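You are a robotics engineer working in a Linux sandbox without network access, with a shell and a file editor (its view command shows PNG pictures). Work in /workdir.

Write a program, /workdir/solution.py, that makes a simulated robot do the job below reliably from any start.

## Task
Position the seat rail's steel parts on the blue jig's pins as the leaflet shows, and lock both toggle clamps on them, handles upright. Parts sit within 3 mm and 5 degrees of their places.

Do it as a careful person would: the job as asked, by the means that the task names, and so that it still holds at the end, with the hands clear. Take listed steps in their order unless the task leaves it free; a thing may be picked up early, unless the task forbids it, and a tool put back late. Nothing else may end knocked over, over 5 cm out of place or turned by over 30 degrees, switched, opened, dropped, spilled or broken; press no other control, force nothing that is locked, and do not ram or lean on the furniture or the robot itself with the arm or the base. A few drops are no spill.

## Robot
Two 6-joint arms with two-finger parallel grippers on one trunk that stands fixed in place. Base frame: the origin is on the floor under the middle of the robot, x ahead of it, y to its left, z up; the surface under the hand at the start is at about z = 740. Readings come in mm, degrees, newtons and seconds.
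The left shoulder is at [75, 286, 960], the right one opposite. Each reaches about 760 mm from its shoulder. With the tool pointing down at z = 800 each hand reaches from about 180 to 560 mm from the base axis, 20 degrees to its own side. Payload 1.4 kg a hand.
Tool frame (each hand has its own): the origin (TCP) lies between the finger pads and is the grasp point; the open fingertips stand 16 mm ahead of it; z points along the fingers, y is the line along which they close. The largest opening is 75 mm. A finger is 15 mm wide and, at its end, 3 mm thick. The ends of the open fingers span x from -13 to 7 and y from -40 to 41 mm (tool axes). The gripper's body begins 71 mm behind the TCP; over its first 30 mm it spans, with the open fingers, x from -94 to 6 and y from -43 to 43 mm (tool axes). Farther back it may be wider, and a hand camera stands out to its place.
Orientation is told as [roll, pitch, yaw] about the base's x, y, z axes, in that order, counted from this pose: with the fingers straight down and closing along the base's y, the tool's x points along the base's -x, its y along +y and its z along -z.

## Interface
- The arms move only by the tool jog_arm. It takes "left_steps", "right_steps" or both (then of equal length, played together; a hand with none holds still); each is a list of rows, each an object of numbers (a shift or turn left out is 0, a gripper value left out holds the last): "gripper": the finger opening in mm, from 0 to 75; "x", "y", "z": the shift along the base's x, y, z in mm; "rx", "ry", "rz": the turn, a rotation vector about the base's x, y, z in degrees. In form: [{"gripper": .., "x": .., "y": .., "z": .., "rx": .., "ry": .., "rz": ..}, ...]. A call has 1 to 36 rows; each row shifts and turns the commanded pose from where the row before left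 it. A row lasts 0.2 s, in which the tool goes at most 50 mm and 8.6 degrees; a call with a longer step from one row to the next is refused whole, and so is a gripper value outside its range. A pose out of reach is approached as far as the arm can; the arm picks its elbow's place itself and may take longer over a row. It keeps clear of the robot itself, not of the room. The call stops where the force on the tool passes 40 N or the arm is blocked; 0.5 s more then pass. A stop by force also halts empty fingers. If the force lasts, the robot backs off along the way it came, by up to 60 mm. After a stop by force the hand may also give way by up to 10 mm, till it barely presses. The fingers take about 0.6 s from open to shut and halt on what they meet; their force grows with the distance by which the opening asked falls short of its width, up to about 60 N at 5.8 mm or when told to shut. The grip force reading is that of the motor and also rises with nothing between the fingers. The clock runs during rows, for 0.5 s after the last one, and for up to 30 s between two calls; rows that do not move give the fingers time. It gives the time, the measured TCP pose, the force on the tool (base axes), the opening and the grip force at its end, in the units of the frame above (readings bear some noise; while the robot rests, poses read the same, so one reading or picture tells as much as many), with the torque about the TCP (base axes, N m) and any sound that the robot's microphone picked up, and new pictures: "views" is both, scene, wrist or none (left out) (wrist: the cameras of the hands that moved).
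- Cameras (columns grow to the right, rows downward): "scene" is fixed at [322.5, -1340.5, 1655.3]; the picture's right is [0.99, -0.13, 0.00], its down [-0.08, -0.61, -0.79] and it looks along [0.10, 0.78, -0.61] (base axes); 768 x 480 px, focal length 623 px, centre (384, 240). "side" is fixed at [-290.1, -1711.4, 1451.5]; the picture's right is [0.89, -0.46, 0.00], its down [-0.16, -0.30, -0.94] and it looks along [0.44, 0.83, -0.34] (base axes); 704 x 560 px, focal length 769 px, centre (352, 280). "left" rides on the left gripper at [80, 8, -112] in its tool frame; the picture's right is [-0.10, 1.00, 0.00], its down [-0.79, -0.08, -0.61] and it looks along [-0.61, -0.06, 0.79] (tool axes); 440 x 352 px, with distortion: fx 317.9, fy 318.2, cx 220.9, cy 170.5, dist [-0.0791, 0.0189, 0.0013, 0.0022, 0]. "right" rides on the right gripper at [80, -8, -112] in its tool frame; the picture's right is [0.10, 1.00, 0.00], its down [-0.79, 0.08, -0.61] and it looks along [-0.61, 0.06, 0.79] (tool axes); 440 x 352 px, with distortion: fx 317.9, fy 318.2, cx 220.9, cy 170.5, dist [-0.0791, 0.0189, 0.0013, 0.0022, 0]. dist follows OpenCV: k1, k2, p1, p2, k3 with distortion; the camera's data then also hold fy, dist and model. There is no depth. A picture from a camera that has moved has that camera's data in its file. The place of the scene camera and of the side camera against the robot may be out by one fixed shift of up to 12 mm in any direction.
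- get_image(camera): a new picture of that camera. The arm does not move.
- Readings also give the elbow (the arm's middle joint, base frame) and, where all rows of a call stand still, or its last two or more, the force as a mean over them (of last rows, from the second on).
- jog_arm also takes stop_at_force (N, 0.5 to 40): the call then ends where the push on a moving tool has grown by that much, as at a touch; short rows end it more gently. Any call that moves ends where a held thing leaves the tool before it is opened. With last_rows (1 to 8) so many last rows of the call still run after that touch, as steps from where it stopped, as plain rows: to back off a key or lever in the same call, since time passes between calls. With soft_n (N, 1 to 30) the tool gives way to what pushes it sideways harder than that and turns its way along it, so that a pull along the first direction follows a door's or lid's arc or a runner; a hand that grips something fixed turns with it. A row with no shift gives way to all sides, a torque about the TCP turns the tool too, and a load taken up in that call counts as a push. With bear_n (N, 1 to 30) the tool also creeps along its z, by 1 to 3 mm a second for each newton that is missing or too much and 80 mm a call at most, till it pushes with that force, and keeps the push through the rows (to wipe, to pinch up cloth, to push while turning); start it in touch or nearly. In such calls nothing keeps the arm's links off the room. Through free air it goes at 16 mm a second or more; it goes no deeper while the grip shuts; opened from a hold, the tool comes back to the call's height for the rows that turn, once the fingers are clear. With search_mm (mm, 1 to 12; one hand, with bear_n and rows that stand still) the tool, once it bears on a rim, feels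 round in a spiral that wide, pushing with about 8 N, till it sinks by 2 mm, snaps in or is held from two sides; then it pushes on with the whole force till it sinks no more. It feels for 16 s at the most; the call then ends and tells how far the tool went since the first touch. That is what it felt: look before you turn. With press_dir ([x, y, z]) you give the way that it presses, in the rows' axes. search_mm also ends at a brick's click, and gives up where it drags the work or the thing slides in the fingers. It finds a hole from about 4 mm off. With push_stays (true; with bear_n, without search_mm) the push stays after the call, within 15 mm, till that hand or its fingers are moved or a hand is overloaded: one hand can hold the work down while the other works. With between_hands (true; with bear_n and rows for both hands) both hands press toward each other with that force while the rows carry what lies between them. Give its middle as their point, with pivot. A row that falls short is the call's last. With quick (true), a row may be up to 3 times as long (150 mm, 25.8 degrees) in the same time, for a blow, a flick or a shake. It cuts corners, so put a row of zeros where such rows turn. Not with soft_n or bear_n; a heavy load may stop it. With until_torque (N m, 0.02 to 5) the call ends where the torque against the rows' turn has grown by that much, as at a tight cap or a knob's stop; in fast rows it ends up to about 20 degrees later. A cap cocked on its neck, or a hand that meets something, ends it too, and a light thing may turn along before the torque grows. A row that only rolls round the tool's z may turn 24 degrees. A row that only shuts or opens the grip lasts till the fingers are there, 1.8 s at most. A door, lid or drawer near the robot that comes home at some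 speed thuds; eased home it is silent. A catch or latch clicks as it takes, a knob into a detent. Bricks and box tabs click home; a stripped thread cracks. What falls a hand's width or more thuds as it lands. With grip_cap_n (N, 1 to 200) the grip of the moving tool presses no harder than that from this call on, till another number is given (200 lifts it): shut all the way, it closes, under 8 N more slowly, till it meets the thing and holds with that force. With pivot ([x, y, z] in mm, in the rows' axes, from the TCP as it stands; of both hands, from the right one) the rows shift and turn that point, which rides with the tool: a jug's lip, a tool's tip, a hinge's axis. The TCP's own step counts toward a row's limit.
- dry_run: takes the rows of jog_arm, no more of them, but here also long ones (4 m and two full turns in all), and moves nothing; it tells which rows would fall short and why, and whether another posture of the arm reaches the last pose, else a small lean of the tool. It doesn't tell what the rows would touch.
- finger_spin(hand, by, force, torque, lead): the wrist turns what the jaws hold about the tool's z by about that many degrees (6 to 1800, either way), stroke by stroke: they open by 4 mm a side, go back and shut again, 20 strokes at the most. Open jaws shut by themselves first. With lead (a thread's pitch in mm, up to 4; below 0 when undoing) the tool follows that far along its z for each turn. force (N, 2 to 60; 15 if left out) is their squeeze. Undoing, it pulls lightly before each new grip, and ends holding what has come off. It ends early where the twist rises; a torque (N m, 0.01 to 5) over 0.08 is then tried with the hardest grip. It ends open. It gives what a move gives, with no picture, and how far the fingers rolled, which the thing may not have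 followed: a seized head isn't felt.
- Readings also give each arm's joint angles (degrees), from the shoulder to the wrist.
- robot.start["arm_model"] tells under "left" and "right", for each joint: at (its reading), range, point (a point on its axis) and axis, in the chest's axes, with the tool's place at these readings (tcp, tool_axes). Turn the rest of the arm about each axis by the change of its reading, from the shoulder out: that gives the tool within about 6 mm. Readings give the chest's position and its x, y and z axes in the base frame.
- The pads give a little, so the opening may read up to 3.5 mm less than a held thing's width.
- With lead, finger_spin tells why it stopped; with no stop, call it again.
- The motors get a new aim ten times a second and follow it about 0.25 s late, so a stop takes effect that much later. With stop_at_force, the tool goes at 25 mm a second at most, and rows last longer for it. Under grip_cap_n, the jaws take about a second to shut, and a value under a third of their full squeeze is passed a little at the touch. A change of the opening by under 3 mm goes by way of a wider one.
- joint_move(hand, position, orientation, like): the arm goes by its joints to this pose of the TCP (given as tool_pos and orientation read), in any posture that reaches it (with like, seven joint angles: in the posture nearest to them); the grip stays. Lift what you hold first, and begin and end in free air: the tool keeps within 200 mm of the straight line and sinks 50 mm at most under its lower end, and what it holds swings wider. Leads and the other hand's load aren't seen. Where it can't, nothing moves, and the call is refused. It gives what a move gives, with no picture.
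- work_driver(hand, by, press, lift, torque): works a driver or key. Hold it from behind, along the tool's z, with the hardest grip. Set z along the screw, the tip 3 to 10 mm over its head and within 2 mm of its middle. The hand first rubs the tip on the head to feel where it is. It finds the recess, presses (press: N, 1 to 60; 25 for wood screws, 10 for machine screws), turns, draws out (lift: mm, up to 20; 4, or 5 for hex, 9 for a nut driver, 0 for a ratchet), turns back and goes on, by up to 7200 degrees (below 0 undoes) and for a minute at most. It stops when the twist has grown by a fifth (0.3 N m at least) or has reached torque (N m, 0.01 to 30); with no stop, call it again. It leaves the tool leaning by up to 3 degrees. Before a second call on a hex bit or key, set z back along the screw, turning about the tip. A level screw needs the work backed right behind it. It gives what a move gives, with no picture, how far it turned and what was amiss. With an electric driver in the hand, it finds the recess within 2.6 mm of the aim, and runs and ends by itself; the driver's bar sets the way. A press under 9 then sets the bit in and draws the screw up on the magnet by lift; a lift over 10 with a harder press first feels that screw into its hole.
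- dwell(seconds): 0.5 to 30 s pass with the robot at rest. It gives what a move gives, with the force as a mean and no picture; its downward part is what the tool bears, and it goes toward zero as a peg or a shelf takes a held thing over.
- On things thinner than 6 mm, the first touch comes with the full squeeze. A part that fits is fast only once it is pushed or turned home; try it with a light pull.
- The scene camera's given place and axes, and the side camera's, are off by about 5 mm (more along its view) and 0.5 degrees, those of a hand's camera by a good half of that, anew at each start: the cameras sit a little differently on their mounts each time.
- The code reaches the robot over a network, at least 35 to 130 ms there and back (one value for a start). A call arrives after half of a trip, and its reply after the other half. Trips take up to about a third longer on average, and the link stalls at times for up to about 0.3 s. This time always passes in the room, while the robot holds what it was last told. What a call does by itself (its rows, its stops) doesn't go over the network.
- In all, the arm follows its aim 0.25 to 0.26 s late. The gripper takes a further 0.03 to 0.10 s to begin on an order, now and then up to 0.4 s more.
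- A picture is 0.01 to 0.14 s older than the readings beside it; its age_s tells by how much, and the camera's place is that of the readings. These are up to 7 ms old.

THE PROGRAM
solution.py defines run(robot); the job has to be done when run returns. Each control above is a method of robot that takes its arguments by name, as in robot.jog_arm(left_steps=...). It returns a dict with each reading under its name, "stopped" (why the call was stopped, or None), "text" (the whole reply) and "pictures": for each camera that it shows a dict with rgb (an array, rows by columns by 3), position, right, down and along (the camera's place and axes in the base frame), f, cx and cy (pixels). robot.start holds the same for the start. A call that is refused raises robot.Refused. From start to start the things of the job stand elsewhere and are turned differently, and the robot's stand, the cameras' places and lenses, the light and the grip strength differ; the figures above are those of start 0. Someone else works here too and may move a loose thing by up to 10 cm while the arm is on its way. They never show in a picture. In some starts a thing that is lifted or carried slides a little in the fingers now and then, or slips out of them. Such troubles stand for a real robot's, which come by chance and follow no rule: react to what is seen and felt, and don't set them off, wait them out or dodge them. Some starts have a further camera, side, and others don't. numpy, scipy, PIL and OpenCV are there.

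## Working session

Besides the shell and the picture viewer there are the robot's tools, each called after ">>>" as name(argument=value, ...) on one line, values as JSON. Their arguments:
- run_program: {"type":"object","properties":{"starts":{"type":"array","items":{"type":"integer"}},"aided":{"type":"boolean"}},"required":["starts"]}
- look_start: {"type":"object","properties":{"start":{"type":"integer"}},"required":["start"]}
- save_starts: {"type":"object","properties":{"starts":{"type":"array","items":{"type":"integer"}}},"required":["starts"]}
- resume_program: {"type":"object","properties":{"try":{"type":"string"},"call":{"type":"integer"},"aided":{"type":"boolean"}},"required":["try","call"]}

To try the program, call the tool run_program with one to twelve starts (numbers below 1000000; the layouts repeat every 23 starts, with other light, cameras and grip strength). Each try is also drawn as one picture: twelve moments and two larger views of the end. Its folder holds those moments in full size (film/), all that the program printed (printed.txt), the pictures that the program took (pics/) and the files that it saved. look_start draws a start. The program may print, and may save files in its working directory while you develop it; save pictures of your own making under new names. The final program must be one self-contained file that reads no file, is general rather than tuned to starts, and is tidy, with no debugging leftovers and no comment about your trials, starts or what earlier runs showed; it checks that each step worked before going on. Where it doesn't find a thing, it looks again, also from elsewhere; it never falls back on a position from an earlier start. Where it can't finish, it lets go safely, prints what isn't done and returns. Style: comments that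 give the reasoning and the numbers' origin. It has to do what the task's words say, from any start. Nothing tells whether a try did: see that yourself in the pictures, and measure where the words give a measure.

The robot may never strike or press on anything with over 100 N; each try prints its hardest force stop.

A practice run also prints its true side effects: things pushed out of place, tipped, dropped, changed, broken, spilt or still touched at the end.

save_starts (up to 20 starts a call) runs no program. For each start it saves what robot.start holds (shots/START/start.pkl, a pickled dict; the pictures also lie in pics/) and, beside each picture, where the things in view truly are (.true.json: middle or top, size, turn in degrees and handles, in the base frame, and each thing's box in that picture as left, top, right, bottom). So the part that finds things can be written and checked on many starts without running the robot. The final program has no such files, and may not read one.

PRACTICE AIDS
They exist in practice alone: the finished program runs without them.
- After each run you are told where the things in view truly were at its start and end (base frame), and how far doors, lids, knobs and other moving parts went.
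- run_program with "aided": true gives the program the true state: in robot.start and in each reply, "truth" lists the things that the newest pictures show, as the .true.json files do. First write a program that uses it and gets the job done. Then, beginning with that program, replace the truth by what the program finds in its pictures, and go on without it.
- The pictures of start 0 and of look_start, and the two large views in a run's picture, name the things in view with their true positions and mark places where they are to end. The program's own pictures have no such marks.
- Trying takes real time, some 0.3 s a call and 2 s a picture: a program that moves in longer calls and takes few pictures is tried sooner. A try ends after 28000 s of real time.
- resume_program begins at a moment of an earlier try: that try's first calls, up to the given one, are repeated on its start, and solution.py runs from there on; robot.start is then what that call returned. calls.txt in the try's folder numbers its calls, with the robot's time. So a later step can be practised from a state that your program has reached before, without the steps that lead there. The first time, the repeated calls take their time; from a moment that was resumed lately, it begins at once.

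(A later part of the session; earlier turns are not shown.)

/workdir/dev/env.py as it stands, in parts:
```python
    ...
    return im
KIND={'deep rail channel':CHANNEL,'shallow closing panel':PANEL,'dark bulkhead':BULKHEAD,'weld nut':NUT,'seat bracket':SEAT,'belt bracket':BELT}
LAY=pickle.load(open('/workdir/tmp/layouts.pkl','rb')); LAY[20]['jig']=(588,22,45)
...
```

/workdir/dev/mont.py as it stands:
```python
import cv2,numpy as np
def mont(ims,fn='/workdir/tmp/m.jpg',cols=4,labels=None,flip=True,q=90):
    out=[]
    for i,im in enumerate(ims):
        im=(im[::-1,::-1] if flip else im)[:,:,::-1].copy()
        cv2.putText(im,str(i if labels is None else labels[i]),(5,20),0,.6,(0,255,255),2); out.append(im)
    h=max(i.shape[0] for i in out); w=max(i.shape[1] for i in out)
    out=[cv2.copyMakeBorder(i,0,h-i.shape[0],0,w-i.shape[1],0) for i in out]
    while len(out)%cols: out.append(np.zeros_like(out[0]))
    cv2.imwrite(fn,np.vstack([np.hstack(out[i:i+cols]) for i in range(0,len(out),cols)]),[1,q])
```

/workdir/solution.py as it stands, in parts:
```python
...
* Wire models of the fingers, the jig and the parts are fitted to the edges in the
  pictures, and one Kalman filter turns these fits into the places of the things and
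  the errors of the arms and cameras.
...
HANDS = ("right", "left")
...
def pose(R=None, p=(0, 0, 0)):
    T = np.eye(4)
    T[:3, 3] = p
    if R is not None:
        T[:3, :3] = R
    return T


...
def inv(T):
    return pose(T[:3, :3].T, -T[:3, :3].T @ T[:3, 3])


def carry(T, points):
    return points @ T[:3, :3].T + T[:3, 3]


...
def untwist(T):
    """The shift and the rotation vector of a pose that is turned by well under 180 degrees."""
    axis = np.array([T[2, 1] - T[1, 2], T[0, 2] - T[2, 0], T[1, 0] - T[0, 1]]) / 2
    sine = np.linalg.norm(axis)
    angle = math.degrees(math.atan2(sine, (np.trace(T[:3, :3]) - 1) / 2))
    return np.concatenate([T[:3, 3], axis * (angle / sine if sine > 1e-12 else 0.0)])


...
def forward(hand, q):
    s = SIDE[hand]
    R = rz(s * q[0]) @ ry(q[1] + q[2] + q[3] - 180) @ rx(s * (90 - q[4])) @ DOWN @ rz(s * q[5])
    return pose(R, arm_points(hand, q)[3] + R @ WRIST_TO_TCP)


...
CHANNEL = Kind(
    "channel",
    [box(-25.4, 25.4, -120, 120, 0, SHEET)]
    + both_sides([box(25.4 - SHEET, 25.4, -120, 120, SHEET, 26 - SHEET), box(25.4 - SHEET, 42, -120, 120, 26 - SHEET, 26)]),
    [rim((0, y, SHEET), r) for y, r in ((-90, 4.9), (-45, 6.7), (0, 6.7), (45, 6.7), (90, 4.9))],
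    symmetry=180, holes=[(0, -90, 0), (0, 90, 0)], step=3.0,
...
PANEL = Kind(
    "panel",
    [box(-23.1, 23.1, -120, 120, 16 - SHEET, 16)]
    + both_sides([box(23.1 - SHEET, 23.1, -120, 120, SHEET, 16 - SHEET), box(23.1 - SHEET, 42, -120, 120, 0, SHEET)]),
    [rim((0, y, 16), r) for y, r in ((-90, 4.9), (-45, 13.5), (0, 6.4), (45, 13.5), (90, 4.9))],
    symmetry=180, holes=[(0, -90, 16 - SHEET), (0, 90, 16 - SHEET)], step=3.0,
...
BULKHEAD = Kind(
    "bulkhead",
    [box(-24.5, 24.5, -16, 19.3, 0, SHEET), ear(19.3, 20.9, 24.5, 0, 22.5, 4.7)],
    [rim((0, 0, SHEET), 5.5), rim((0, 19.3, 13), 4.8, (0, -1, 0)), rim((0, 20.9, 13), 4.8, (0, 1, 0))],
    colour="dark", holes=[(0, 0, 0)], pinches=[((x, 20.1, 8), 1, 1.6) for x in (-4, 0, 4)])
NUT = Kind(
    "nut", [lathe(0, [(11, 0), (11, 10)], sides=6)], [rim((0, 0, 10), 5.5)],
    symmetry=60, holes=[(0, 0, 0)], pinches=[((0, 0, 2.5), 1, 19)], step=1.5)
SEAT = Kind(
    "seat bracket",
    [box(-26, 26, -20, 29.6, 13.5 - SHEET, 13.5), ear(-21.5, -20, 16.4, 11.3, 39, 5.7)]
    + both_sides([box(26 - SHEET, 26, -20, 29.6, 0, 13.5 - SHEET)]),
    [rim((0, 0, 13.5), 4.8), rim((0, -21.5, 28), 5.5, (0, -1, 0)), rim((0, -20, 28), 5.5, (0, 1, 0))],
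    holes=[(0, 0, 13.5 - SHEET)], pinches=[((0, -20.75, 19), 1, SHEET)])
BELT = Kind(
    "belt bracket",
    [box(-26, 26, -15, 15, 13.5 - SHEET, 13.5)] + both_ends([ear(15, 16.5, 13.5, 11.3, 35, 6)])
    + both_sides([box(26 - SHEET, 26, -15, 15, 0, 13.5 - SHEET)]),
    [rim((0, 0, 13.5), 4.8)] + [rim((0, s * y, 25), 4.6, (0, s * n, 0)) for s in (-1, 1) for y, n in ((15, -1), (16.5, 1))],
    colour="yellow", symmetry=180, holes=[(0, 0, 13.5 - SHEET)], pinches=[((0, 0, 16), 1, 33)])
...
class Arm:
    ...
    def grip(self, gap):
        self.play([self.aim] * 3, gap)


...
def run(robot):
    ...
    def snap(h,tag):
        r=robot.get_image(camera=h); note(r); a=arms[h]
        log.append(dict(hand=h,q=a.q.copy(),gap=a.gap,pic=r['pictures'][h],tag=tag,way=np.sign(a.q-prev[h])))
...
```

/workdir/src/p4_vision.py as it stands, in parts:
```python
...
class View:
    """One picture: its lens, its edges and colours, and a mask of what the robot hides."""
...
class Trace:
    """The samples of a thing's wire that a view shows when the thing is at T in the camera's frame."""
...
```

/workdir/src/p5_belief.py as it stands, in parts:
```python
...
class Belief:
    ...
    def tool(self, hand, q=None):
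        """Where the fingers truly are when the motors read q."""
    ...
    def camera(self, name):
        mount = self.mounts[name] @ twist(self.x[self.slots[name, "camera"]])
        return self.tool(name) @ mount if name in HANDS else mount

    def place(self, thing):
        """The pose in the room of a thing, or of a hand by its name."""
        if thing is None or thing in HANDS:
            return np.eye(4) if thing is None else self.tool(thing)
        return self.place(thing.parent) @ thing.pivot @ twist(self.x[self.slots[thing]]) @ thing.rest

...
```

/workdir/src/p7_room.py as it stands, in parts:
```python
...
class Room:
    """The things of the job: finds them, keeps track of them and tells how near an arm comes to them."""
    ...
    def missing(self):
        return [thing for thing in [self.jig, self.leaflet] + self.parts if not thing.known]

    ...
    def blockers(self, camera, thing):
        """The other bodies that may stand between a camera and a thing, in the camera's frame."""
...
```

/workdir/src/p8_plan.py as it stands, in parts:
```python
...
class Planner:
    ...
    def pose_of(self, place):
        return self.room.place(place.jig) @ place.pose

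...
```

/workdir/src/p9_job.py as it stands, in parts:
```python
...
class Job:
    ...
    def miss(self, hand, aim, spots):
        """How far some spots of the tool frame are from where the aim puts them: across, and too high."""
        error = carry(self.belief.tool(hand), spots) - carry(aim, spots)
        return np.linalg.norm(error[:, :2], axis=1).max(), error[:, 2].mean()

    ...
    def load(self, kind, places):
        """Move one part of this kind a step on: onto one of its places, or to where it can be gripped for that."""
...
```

```bash
cd /workdir; head -12 runs/010_start0/calls.txt | cut -c1-200; cat > dev/hooks.py <<'EOF'


# ======================================================================= DEV HOOKS
import pickle as _pk, time as _tm, os as _os, traceback as _tb, io as _io, sys as _sys
np.set_printoptions(precision=1, suppress=True, linewidth=200)
_NAMES = {'deep rail channel': CHANNEL, 'shallow closing panel': PANEL, 'dark bulkhead': BULKHEAD, 'weld nut': NUT, 'seat bracket': SEAT, 'belt bracket': BELT}
class _D: calls = 0; clock = 0; truth = []; depth = 0; job = None; pics = 0; log = None; t0 = _tm.time(); last = None; force = {}
def _log(*a):
    if _D.log is None: _D.log = open('dev.txt', 'w')
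    print(f"[{_D.calls:4d} {_D.clock:6.0f}s]" + '  ' * _D.depth, *a, file=_D.log, flush=True)
class _Robot:
    def __init__(s, r): s.r = r; s.start = r.start; s.Refused = r.Refused
    def __getattr__(s, n):
        f = getattr(s.r, n)
        def g(**k):
            rep = f(**k); _D.calls += 1; _D.clock = rep.get('clock', _D.clock); _D.last = rep
            if n == 'get_image':
                t = rep.get('truth'); _D.truth = (t.get('things', []) if isinstance(t, dict) else t) or []
            if n != 'get_image' and (rep.get('stopped') or any(w in rep['text'] for w in ('reach', 'short', 'sound', 'heard', 'thud', 'click'))):
                _log('!!', rep.get('stopped'), '|', ' / '.join(l for l in rep['text'].split('\n') if not l.startswith(('left', 'right', 'chest', 'clock')))[:400])
            return rep
        return g
def _desc(a):
    if isinstance(a, Thing): return a.kind.name
    if isinstance(a, Kind): return a.name
    if isinstance(a, str): return a
    if isinstance(a, Place): return f"{'jig' if a.jig else 'table'}{a.pose[:3,3]}@{math.degrees(math.atan2(a.pose[1,0],a.pose[0,0])):.0f}"
    if isinstance(a, Grip): return f"grip(z{(a.pose[:3,2]*10)} y{a.pose[:3,1]} p{a.pose[:3,3]})"
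    if isinstance(a, (int, float)): return f"{a:.1f}"
    return ''
def _wrap(cls, name, after=None):
    f = getattr(cls, name)
    def g(s, *a, **k):
        if not after: _log(name, *filter(None, map(_desc, a)))
        _D.depth += 1; c = _tm.process_time(); n = _D.calls
        try: r = f(s, *a, **k)
        except Setback as e:
            _D.depth -= 1; _log(name, 'SETBACK', e); raise
        _D.depth -= 1
        if after: _log(name, after(s, r, *a, **k), f"({_D.calls-n} calls, cpu {_tm.process_time()-c:.1f})")
        return r
    setattr(cls, name, g)
def _err(room, part):
    T = room.place(part); c = [t for t in _D.truth if _NAMES.get(t['name']) is part.kind]
    if not c: return ''
    pts = carry(T, np.vstack(part.kind.body.solids)); m = carry(T, part.kind.body.middle)
    t = min(c, key=lambda t: np.linalg.norm(m - t['centre'])); per = 360 / len(part.kind.turns)
    dy = (math.degrees(math.atan2(T[1, 0], T[0, 0])) - (t['yaw'] - 90) + per / 2) % per - per / 2
    return f" e{m - t['centre']} {dy:.0f}d tilt{math.degrees(math.acos(min(1,T[2,2]))):.0f}/{t['tilt']}"
def _after_look(room, view, camera, doubts={}):
    k = 2 if camera in HANDS else 1
    im = (255 * (view.rgb / 255.) ** 0.7).astype(np.uint8); im[view.mask > 0] = im[view.mask > 0] * 0.8
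    im = cv2.resize(im, None, fx=k, fy=k, interpolation=cv2.INTER_CUBIC); out = []
    for th in [room.jig, room.leaflet] + room.clamps + room.parts:
        if not th.known: continue
        T = inv(room.belief.camera(camera)) @ room.place(th); tr = Trace(view, th.kind, T, room.blockers(camera, th))
        if len(tr.points):
            for u in (tr.at(T)[0] + .5) * k - .5: cv2.circle(im, tuple(np.rint(u * 16).astype(int)), 10, (255, 0, 0) if th.fit else (0, 255, 255), -1, cv2.LINE_AA, 4)
        if th.fit and (th.parent in HANDS or th in doubts or th is room.jig or (th in room.parts and th.parent is None and th.sightings < 3)):
            out.append(f"{th.kind.name[:5]}{'*' if th.parent in HANDS else ''} q{th.fit.quality:.2f} sh{th.fit.share:.1f} s{th.fit.surprise:.0f}{'D' if th.fit.doubt is not None else ''}" + (_err(room, th) if th in room.parts else ''))
        elif th in doubts: out.append(f"{th.kind.name[:5]} NOFIT")
    _os.makedirs('ov', exist_ok=True); cv2.imwrite(f'ov/{_D.calls:04d}.jpg', im[..., ::-1], [1, 88])
    _save(f'ov/{_D.calls:04d}.pkl', dict(before=_D.before, picture=_D.last['pictures'][camera], camera=camera, truth=_D.truth, doubts=[(([room.jig, room.leaflet] + room.clamps + room.parts).index(t), d) for t, d in doubts.items()]))
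    return f"{camera}: " + '; '.join(out) + (f" missing {[t.kind.name[:4] for t in room.missing()]}" if room.missing() else '')
_G = {k: v for k, v in globals().items() if isinstance(v, Kind)}
_CLS = {k: v for k, v in globals().items() if isinstance(v, type) and k[0] != '_'}
class _P(_pk.Pickler):
    def persistent_id(s, o):
        if isinstance(o, Kind): return next(k for k, v in _G.items() if v is o)
        if isinstance(o, _Robot): return 'robot'
        if isinstance(o, type) and _CLS.get(o.__name__) is o: return 'class ' + o.__name__
        if isinstance(o, View) and not hasattr(o, '_keep'): return 'none'
class _U(_pk.Unpickler):
    def persistent_load(s, i): return s.robot if i == 'robot' else None if i == 'none' else _CLS[i[6:]] if i.startswith('class ') else _G[i]
def _dumps(o):
    b = _io.BytesIO(); _P(b).dump(o); return b.getvalue()
def _loads(b, robot):
    u = _U(_io.BytesIO(b)); u.robot = robot; return u.load()
def _save(fn, o): open(fn, 'wb').write(_pk.dumps(o))
_look = Room.look
def _look2(s, *a, **k):
    _D.before = _dumps(_D.job); return _look(s, *a, **k)
Room.look = _look2
_wrap(Room, 'look', _after_look)
exec(open('/workdir/dev/wraps.py').read())
def _lenses(job, robot):
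    job.room.lenses = {h: View(h, _pk.loads(open('/workdir/tmp/lens.pkl', 'rb').read())[h]) for h in HANDS}
    for v in job.room.lenses.values(): v.mask[300:] = 1; v.mask[200:, :110] = 1; v.mask[200:, 330:] = 1
def run(robot):
    robot = _Robot(robot)
    try:
        if RESUME:
            d = _pk.load(open(f'/workdir/runs/{RESUME[0]}/ov/{RESUME[1]:04d}.pkl', 'rb')); _D.calls = RESUME[1] - 1
            job = _loads(d['before'], robot); _lenses(job, robot)
        else: job = Job(robot)
        _D.job = job
        job.run()
    except Exception:
        _log(_tb.format_exc()); print(_tb.format_exc()[-900:])
    print(f"END calls {_D.calls} clock {_D.clock:.0f} cpu {_tm.process_time():.0f} real {_tm.time() - _D.t0:.0f}")
EOF
cat > dev/wraps.py <<'EOF'
for _n in ('survey', 'pick', 'put', 'back_off', 'look_at'): _wrap(Job, _n)
_wrap(Job, 'travel', lambda s, r, hand, goal, gap=None: f"{hand} {s.belief.tool(hand)[:3,3]} q{goal.round()} off{s.arms[hand].q-goal}")
_wrap(Job, 'settle', lambda s, r, hand, aim, spots, tol: f"tol {tol} miss {np.array(s.miss(hand,aim,spots))} sag{s.arms[hand].sag}")
_wrap(Job, 'slide', lambda s, r, hand, aim: f"miss {untwist(inv(aim)@s.belief.tool(hand))} F{np.array(_D.last[hand+'_wrist_force'])}")
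_wrap(Arm, 'nudge', lambda s, r, goal, learn=True: f"off {s.q-goal} dp {forward(s.hand,s.q)[:3,3]-forward(s.hand,goal)[:3,3]} F{np.array(_D.last[s.hand+'_wrist_force'])}")
_wrap(Arm, 'grip', lambda s, r, gap: f"{gap} -> {s.gap} {_D.last[s.hand+'_gripper_force']}N")
_wrap(Planner, 'move', lambda s, r, part, places: f"{part.kind.name} {s.room.place(part)[:3,3]} -> " + (' '.join(map(_desc, r)) if r else 'None'))
_wrap(Job, 'seated', lambda s, r, part, place: f"{r} {untwist(inv(s.planner.pose_of(place))@s.room.place(part))}")
EOF
cat > dev/build.sh <<'EOF'
#!/bin/bash
# build.sh            dev build     build.sh TRY CALL   dev build that resumes     build.sh final
cd /workdir
cat src/p*.py > solution.py
if [ "$1" != final ]; then
  if [ -n "$1" ]; then echo "RESUME = ('$1', $2)" >> solution.py; else echo "RESUME = None" >> solution.py; fi
  cat dev/hooks.py >> solution.py
fi
python3 -m py_compile solution.py && rm -rf __pycache__
EOF
chmod +x dev/build.sh
python3 - <<'EOF'
import pickle
d=pickle.load(open('/workdir/shots/0/start.pkl','rb'))
pickle.dump({h:d['pictures'][h] for h in ('left','right')},open('/workdir/tmp/lens.pkl','wb'))
print(d.keys())
EOF
dev/build.sh; OMP_NUM_THREADS=1 python3 -c "
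import time;t=time.time()
exec(open('/workdir/dev/env.py').read());print(time.time()-t)
for k,g in GRIPS.items(): print(k.name,len(g), sorted(set(round(math.degrees(math.asin(x.pose[2,0]))) for x in g)))
"
```

```text
1 2.8 s jog_arm
2 6.8 s jog_arm
3 6.9 s get_image
4 9.6 s jog_arm
5 9.7 s get_image
6 13.1 s jog_arm
7 13.2 s get_image
8 16.6 s jog_arm
9 16.7 s get_image
10 19.3 s jog_arm
11 19.4 s get_image
12 22.7 s jog_arm
dict_keys(['stopped', 'text', 'clock', 'left_tool_pos', 'left_orientation', 'left_wrist_force', 'left_moment', 'left_finger_gap', 'left_gripper_force', 'left_joint angles', 'left_elbow', 'right_tool_pos', 'right_orientation', 'right_wrist_force', 'right_moment', 'right_finger_gap', 'right_gripper_force', 'right_joint angles', 'right_elbow', 'chest position', 'chest axes', 'pictures', 'arm_model'])
1.9403693675994873
channel 32 [-40, -30, -20, -10, 0, 10]
bulkhead 48 [-40, -30, -20, -10, 0, 10, 20, 30]
nut 48 [-40, -30, -20, -10, 0, 10, 20, 30]
panel 16 [-40, -30, -20, -10, 0, 10, 20, 30]
seat bracket 16 [-40, -30, -20, -10, 0, 10, 20, 30]
belt bracket 16 [-40, -30, -20, -10, 0, 10, 20, 30]
```

>>> run_program(starts=[1,3], aided=true)

```text
start 1: the program ran to its end; ended at 361 s after 104 calls; force stops 0; side effects: none; picture: runs/011_start1/film.png
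truly, at the start (base frame, mm): deep rail channel middle [372.0, 55.0, 753.0], turned -88.0 degrees; shallow closing panel middle [421.0, -528.0, 748.0], turned 110.0 degrees; dark bulkhead middle [343.0, -129.0, 751.0], turned -156.0 degrees; weld nut middle [307.0, -249.0, 745.0], turned -14.0 degrees; seat bracket middle [553.0, 186.0, 759.0], turned -123.0 degrees; dark bulkhead middle [466.0, 59.0, 751.0], turned -3.0 degrees; weld nut middle [296.0, -38.0, 745.0], turned -124.0 degrees; seat bracket middle [617.0, -505.0, 759.0], turned -88.0 degrees; belt bracket middle [417.0, -219.0, 757.0], turned -48.0 degrees; red toggle clamp arm middle [532.0, -40.0, 891.0], turned to 88.0 degrees (shut -3.0, open 91.0); yellow toggle clamp arm middle [532.0, -359.0, 891.0], turned to 88.0 degrees (shut -3.0, open 91.0); red toggle clamp middle [532.0, 24.0, 851.0], turned to 88.0 degrees (shut 0.0, open 88.0); yellow toggle clamp middle [532.0, -423.0, 851.0], turned to 88.0 degrees (shut 0.0, open 88.0)
truly, at the end (base frame, mm): deep rail channel middle [372.0, 55.0, 753.0], turned -88.0 degrees; shallow closing panel middle [421.0, -528.0, 748.0], turned 110.0 degrees; dark bulkhead middle [343.0, -129.0, 751.0], turned -156.0 degrees; weld nut middle [307.0, -249.0, 745.0], turned -14.0 degrees; seat bracket middle [553.0, 186.0, 759.0], turned -123.0 degrees; dark bulkhead middle [466.0, 59.0, 751.0], turned -3.0 degrees; weld nut middle [296.0, -38.0, 745.0], turned -124.0 degrees; seat bracket middle [617.0, -505.0, 759.0], turned -88.0 degrees; belt bracket middle [417.0, -219.0, 757.0], turned -48.0 degrees; yellow toggle clamp arm middle [532.0, -359.0, 891.0], turned to 88.0 degrees (shut -3.0, open 91.0); yellow toggle clamp middle [532.0, -423.0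, 851.0], turned to 88.0 degrees (shut 0.0, open 88.0); red toggle clamp arm middle [532.0, -40.0, 891.0], turned to 88.0 degrees (shut -3.0, open 91.0); red toggle clamp middle [532.0, 24.0, 851.0], turned to 88.0 degrees (shut 0.0, open 88.0); leaflet middle [739.0, -96.0, 873.0], turned -78.0 degrees
truly, parts that move: red toggle clamp arm turns from -3 (shut) to 91 (open) degrees: 88 at the start, 88 to 88 on the way, 88 at the end; yellow toggle clamp arm turns from -3 (shut) to 91 (open) degrees: 88 at the start, 88 to 88 on the way, 88 at the end; red toggle clamp turns from 0 (shut) to 88 (open) degrees: 88 at the start, 88 to 88 on the way, 88 at the end; yellow toggle clamp turns from 0 (shut) to 88 (open) degrees: 88 at the start, 88 to 88 on the way, 88 at the end
Traceback (most recent call last):
  File "solution.py", line 1627, in run
    job.run()
    ~~~~~~~^^
  File "solution.py", line 1519, in run
    self.survey()
    ~~~~~~~~~~~^^
  File "solution.py", line 1566, in g
    try: r = f(s, *a, **k)
             ~^^^^^^^^^^^^
  File "solution.py", line 1406, in survey
    raise Setback("not found: " + ", ".join(thing.kind.name for thing in room.missing()))
<run_path>.Setback: not found: seat bracket

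END calls 104 clock 361 cpu 146 real 435

start 3: the program ran to its end; ended at 1035 s after 363 calls; force stops 0; side effects: none; picture: runs/011_start3/film.png
truly, at the start (base frame, mm): deep rail channel middle [313.0, 16.0, 753.0], turned -91.0 degrees; shallow closing panel middle [319.0, -491.0, 748.0], turned -91.0 degrees; dark bulkhead middle [376.0, -215.0, 751.0], turned -139.0 degrees; weld nut middle [285.0, -310.0, 745.0], turned -166.0 degrees; seat bracket middle [596.0, 82.0, 759.0], turned 61.0 degrees; dark bulkhead middle [266.0, -196.0, 751.0], turned 35.0 degrees; weld nut middle [400.0, 31.0, 745.0], turned -17.0 degrees; seat bracket middle [460.0, -486.0, 759.0], turned -63.0 degrees; belt bracket middle [355.0, -324.0, 757.0], turned -69.0 degrees; yellow toggle clamp arm middle [482.0, -359.0, 891.0], turned to 88.0 degrees (shut -3.0, open 91.0); red toggle clamp arm middle [482.0, -41.0, 891.0], turned to 88.0 degrees (shut -3.0, open 91.0); red toggle clamp middle [482.0, 23.0, 851.0], turned to 88.0 degrees (shut 0.0, open 88.0); yellow toggle clamp middle [482.0, -423.0, 851.0], turned to 88.0 degrees (shut 0.0, open 88.0); leaflet middle [717.0, -317.0, 873.0], turned -93.0 degrees
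truly, at the end (base frame, mm): deep rail channel middle [482.0, -200.0, 787.0], turned -90.0 degrees; shallow closing panel middle [482.0, -200.0, 808.0], turned 90.0 degrees; dark bulkhead middle [482.0, -247.0, 787.0], turned -89.0 degrees; seat bracket middle [279.0, -165.0, 759.0], turned -166.0 degrees; dark bulkhead middle [482.0, -153.0, 787.0], turned 90.0 degrees; weld nut middle [482.0, -155.0, 782.0], turned -89.0 degrees; seat bracket middle [482.0, -294.0, 824.0], turned -90.0 degrees; belt bracket middle [355.0, -324.0, 757.0], turned -69.0 degrees; red toggle clamp arm middle [482.0, -41.0, 891.0], turned to 88.0 degrees (shut -3.0, open 91.0); red toggle clamp middle [482.0, 23.0, 851.0], turned to 88.0 degrees (shut 0.0, open 88.0); yellow toggle clamp arm middle [482.0, -359.0, 891.0], turned to 88.0 degrees (shut -3.0, open 91.0); yellow toggle clamp middle [482.0, -423.0, 851.0], turned to 88.0 degrees (shut 0.0, open 88.0)
truly, parts that move: yellow toggle clamp arm turns from -3 (shut) to 91 (open) degrees: 88 at the start, 88 to 88 on the way, 88 at the end; red toggle clamp arm turns from -3 (shut) to 91 (open) degrees: 88 at the start, 88 to 88 on the way, 88 at the end; red toggle clamp turns from 0 (shut) to 88 (open) degrees: 88 at the start, 88 to 88 on the way, 88 at the end; yellow toggle clamp turns from 0 (shut) to 88 (open) degrees: 88 at the start, 88 to 88 on the way, 88 at the end
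Trying again: the panel doesn't sit right
Trying again: stopped in row 15 (right hand): the held thing left the tool; the commanded pose is now the measured one
Trying again: no grip on the seat bracket is within reach
Trying again: no grip on the seat bracket is within reach
Trying again: no grip on the seat bracket is within reach
Trying again: no grip on the seat bracket is within reach
Trying again: no grip on the seat bracket is within reach
Traceback (most recent call last):
  File "solution.py", line 1627, in run
    job.run()
    ~~~~~~~^^
  File "solution.py", line 1523, in run
    self.insist(lambda: self.load(kind, free()), lambda: not free())
    ~~~~~~~~~~~^^^^^^^^^^^^^^^^^^^^^^^^^^^^^^^^^^^^^^^^^^^^^^^^^^^^^
  File "solution.py", line 1516, in insist
    raise Setback("too many attempts")
<run_path>.Setback: too many attempts

END calls 363 clock 1034 cpu 402 real 1343
```

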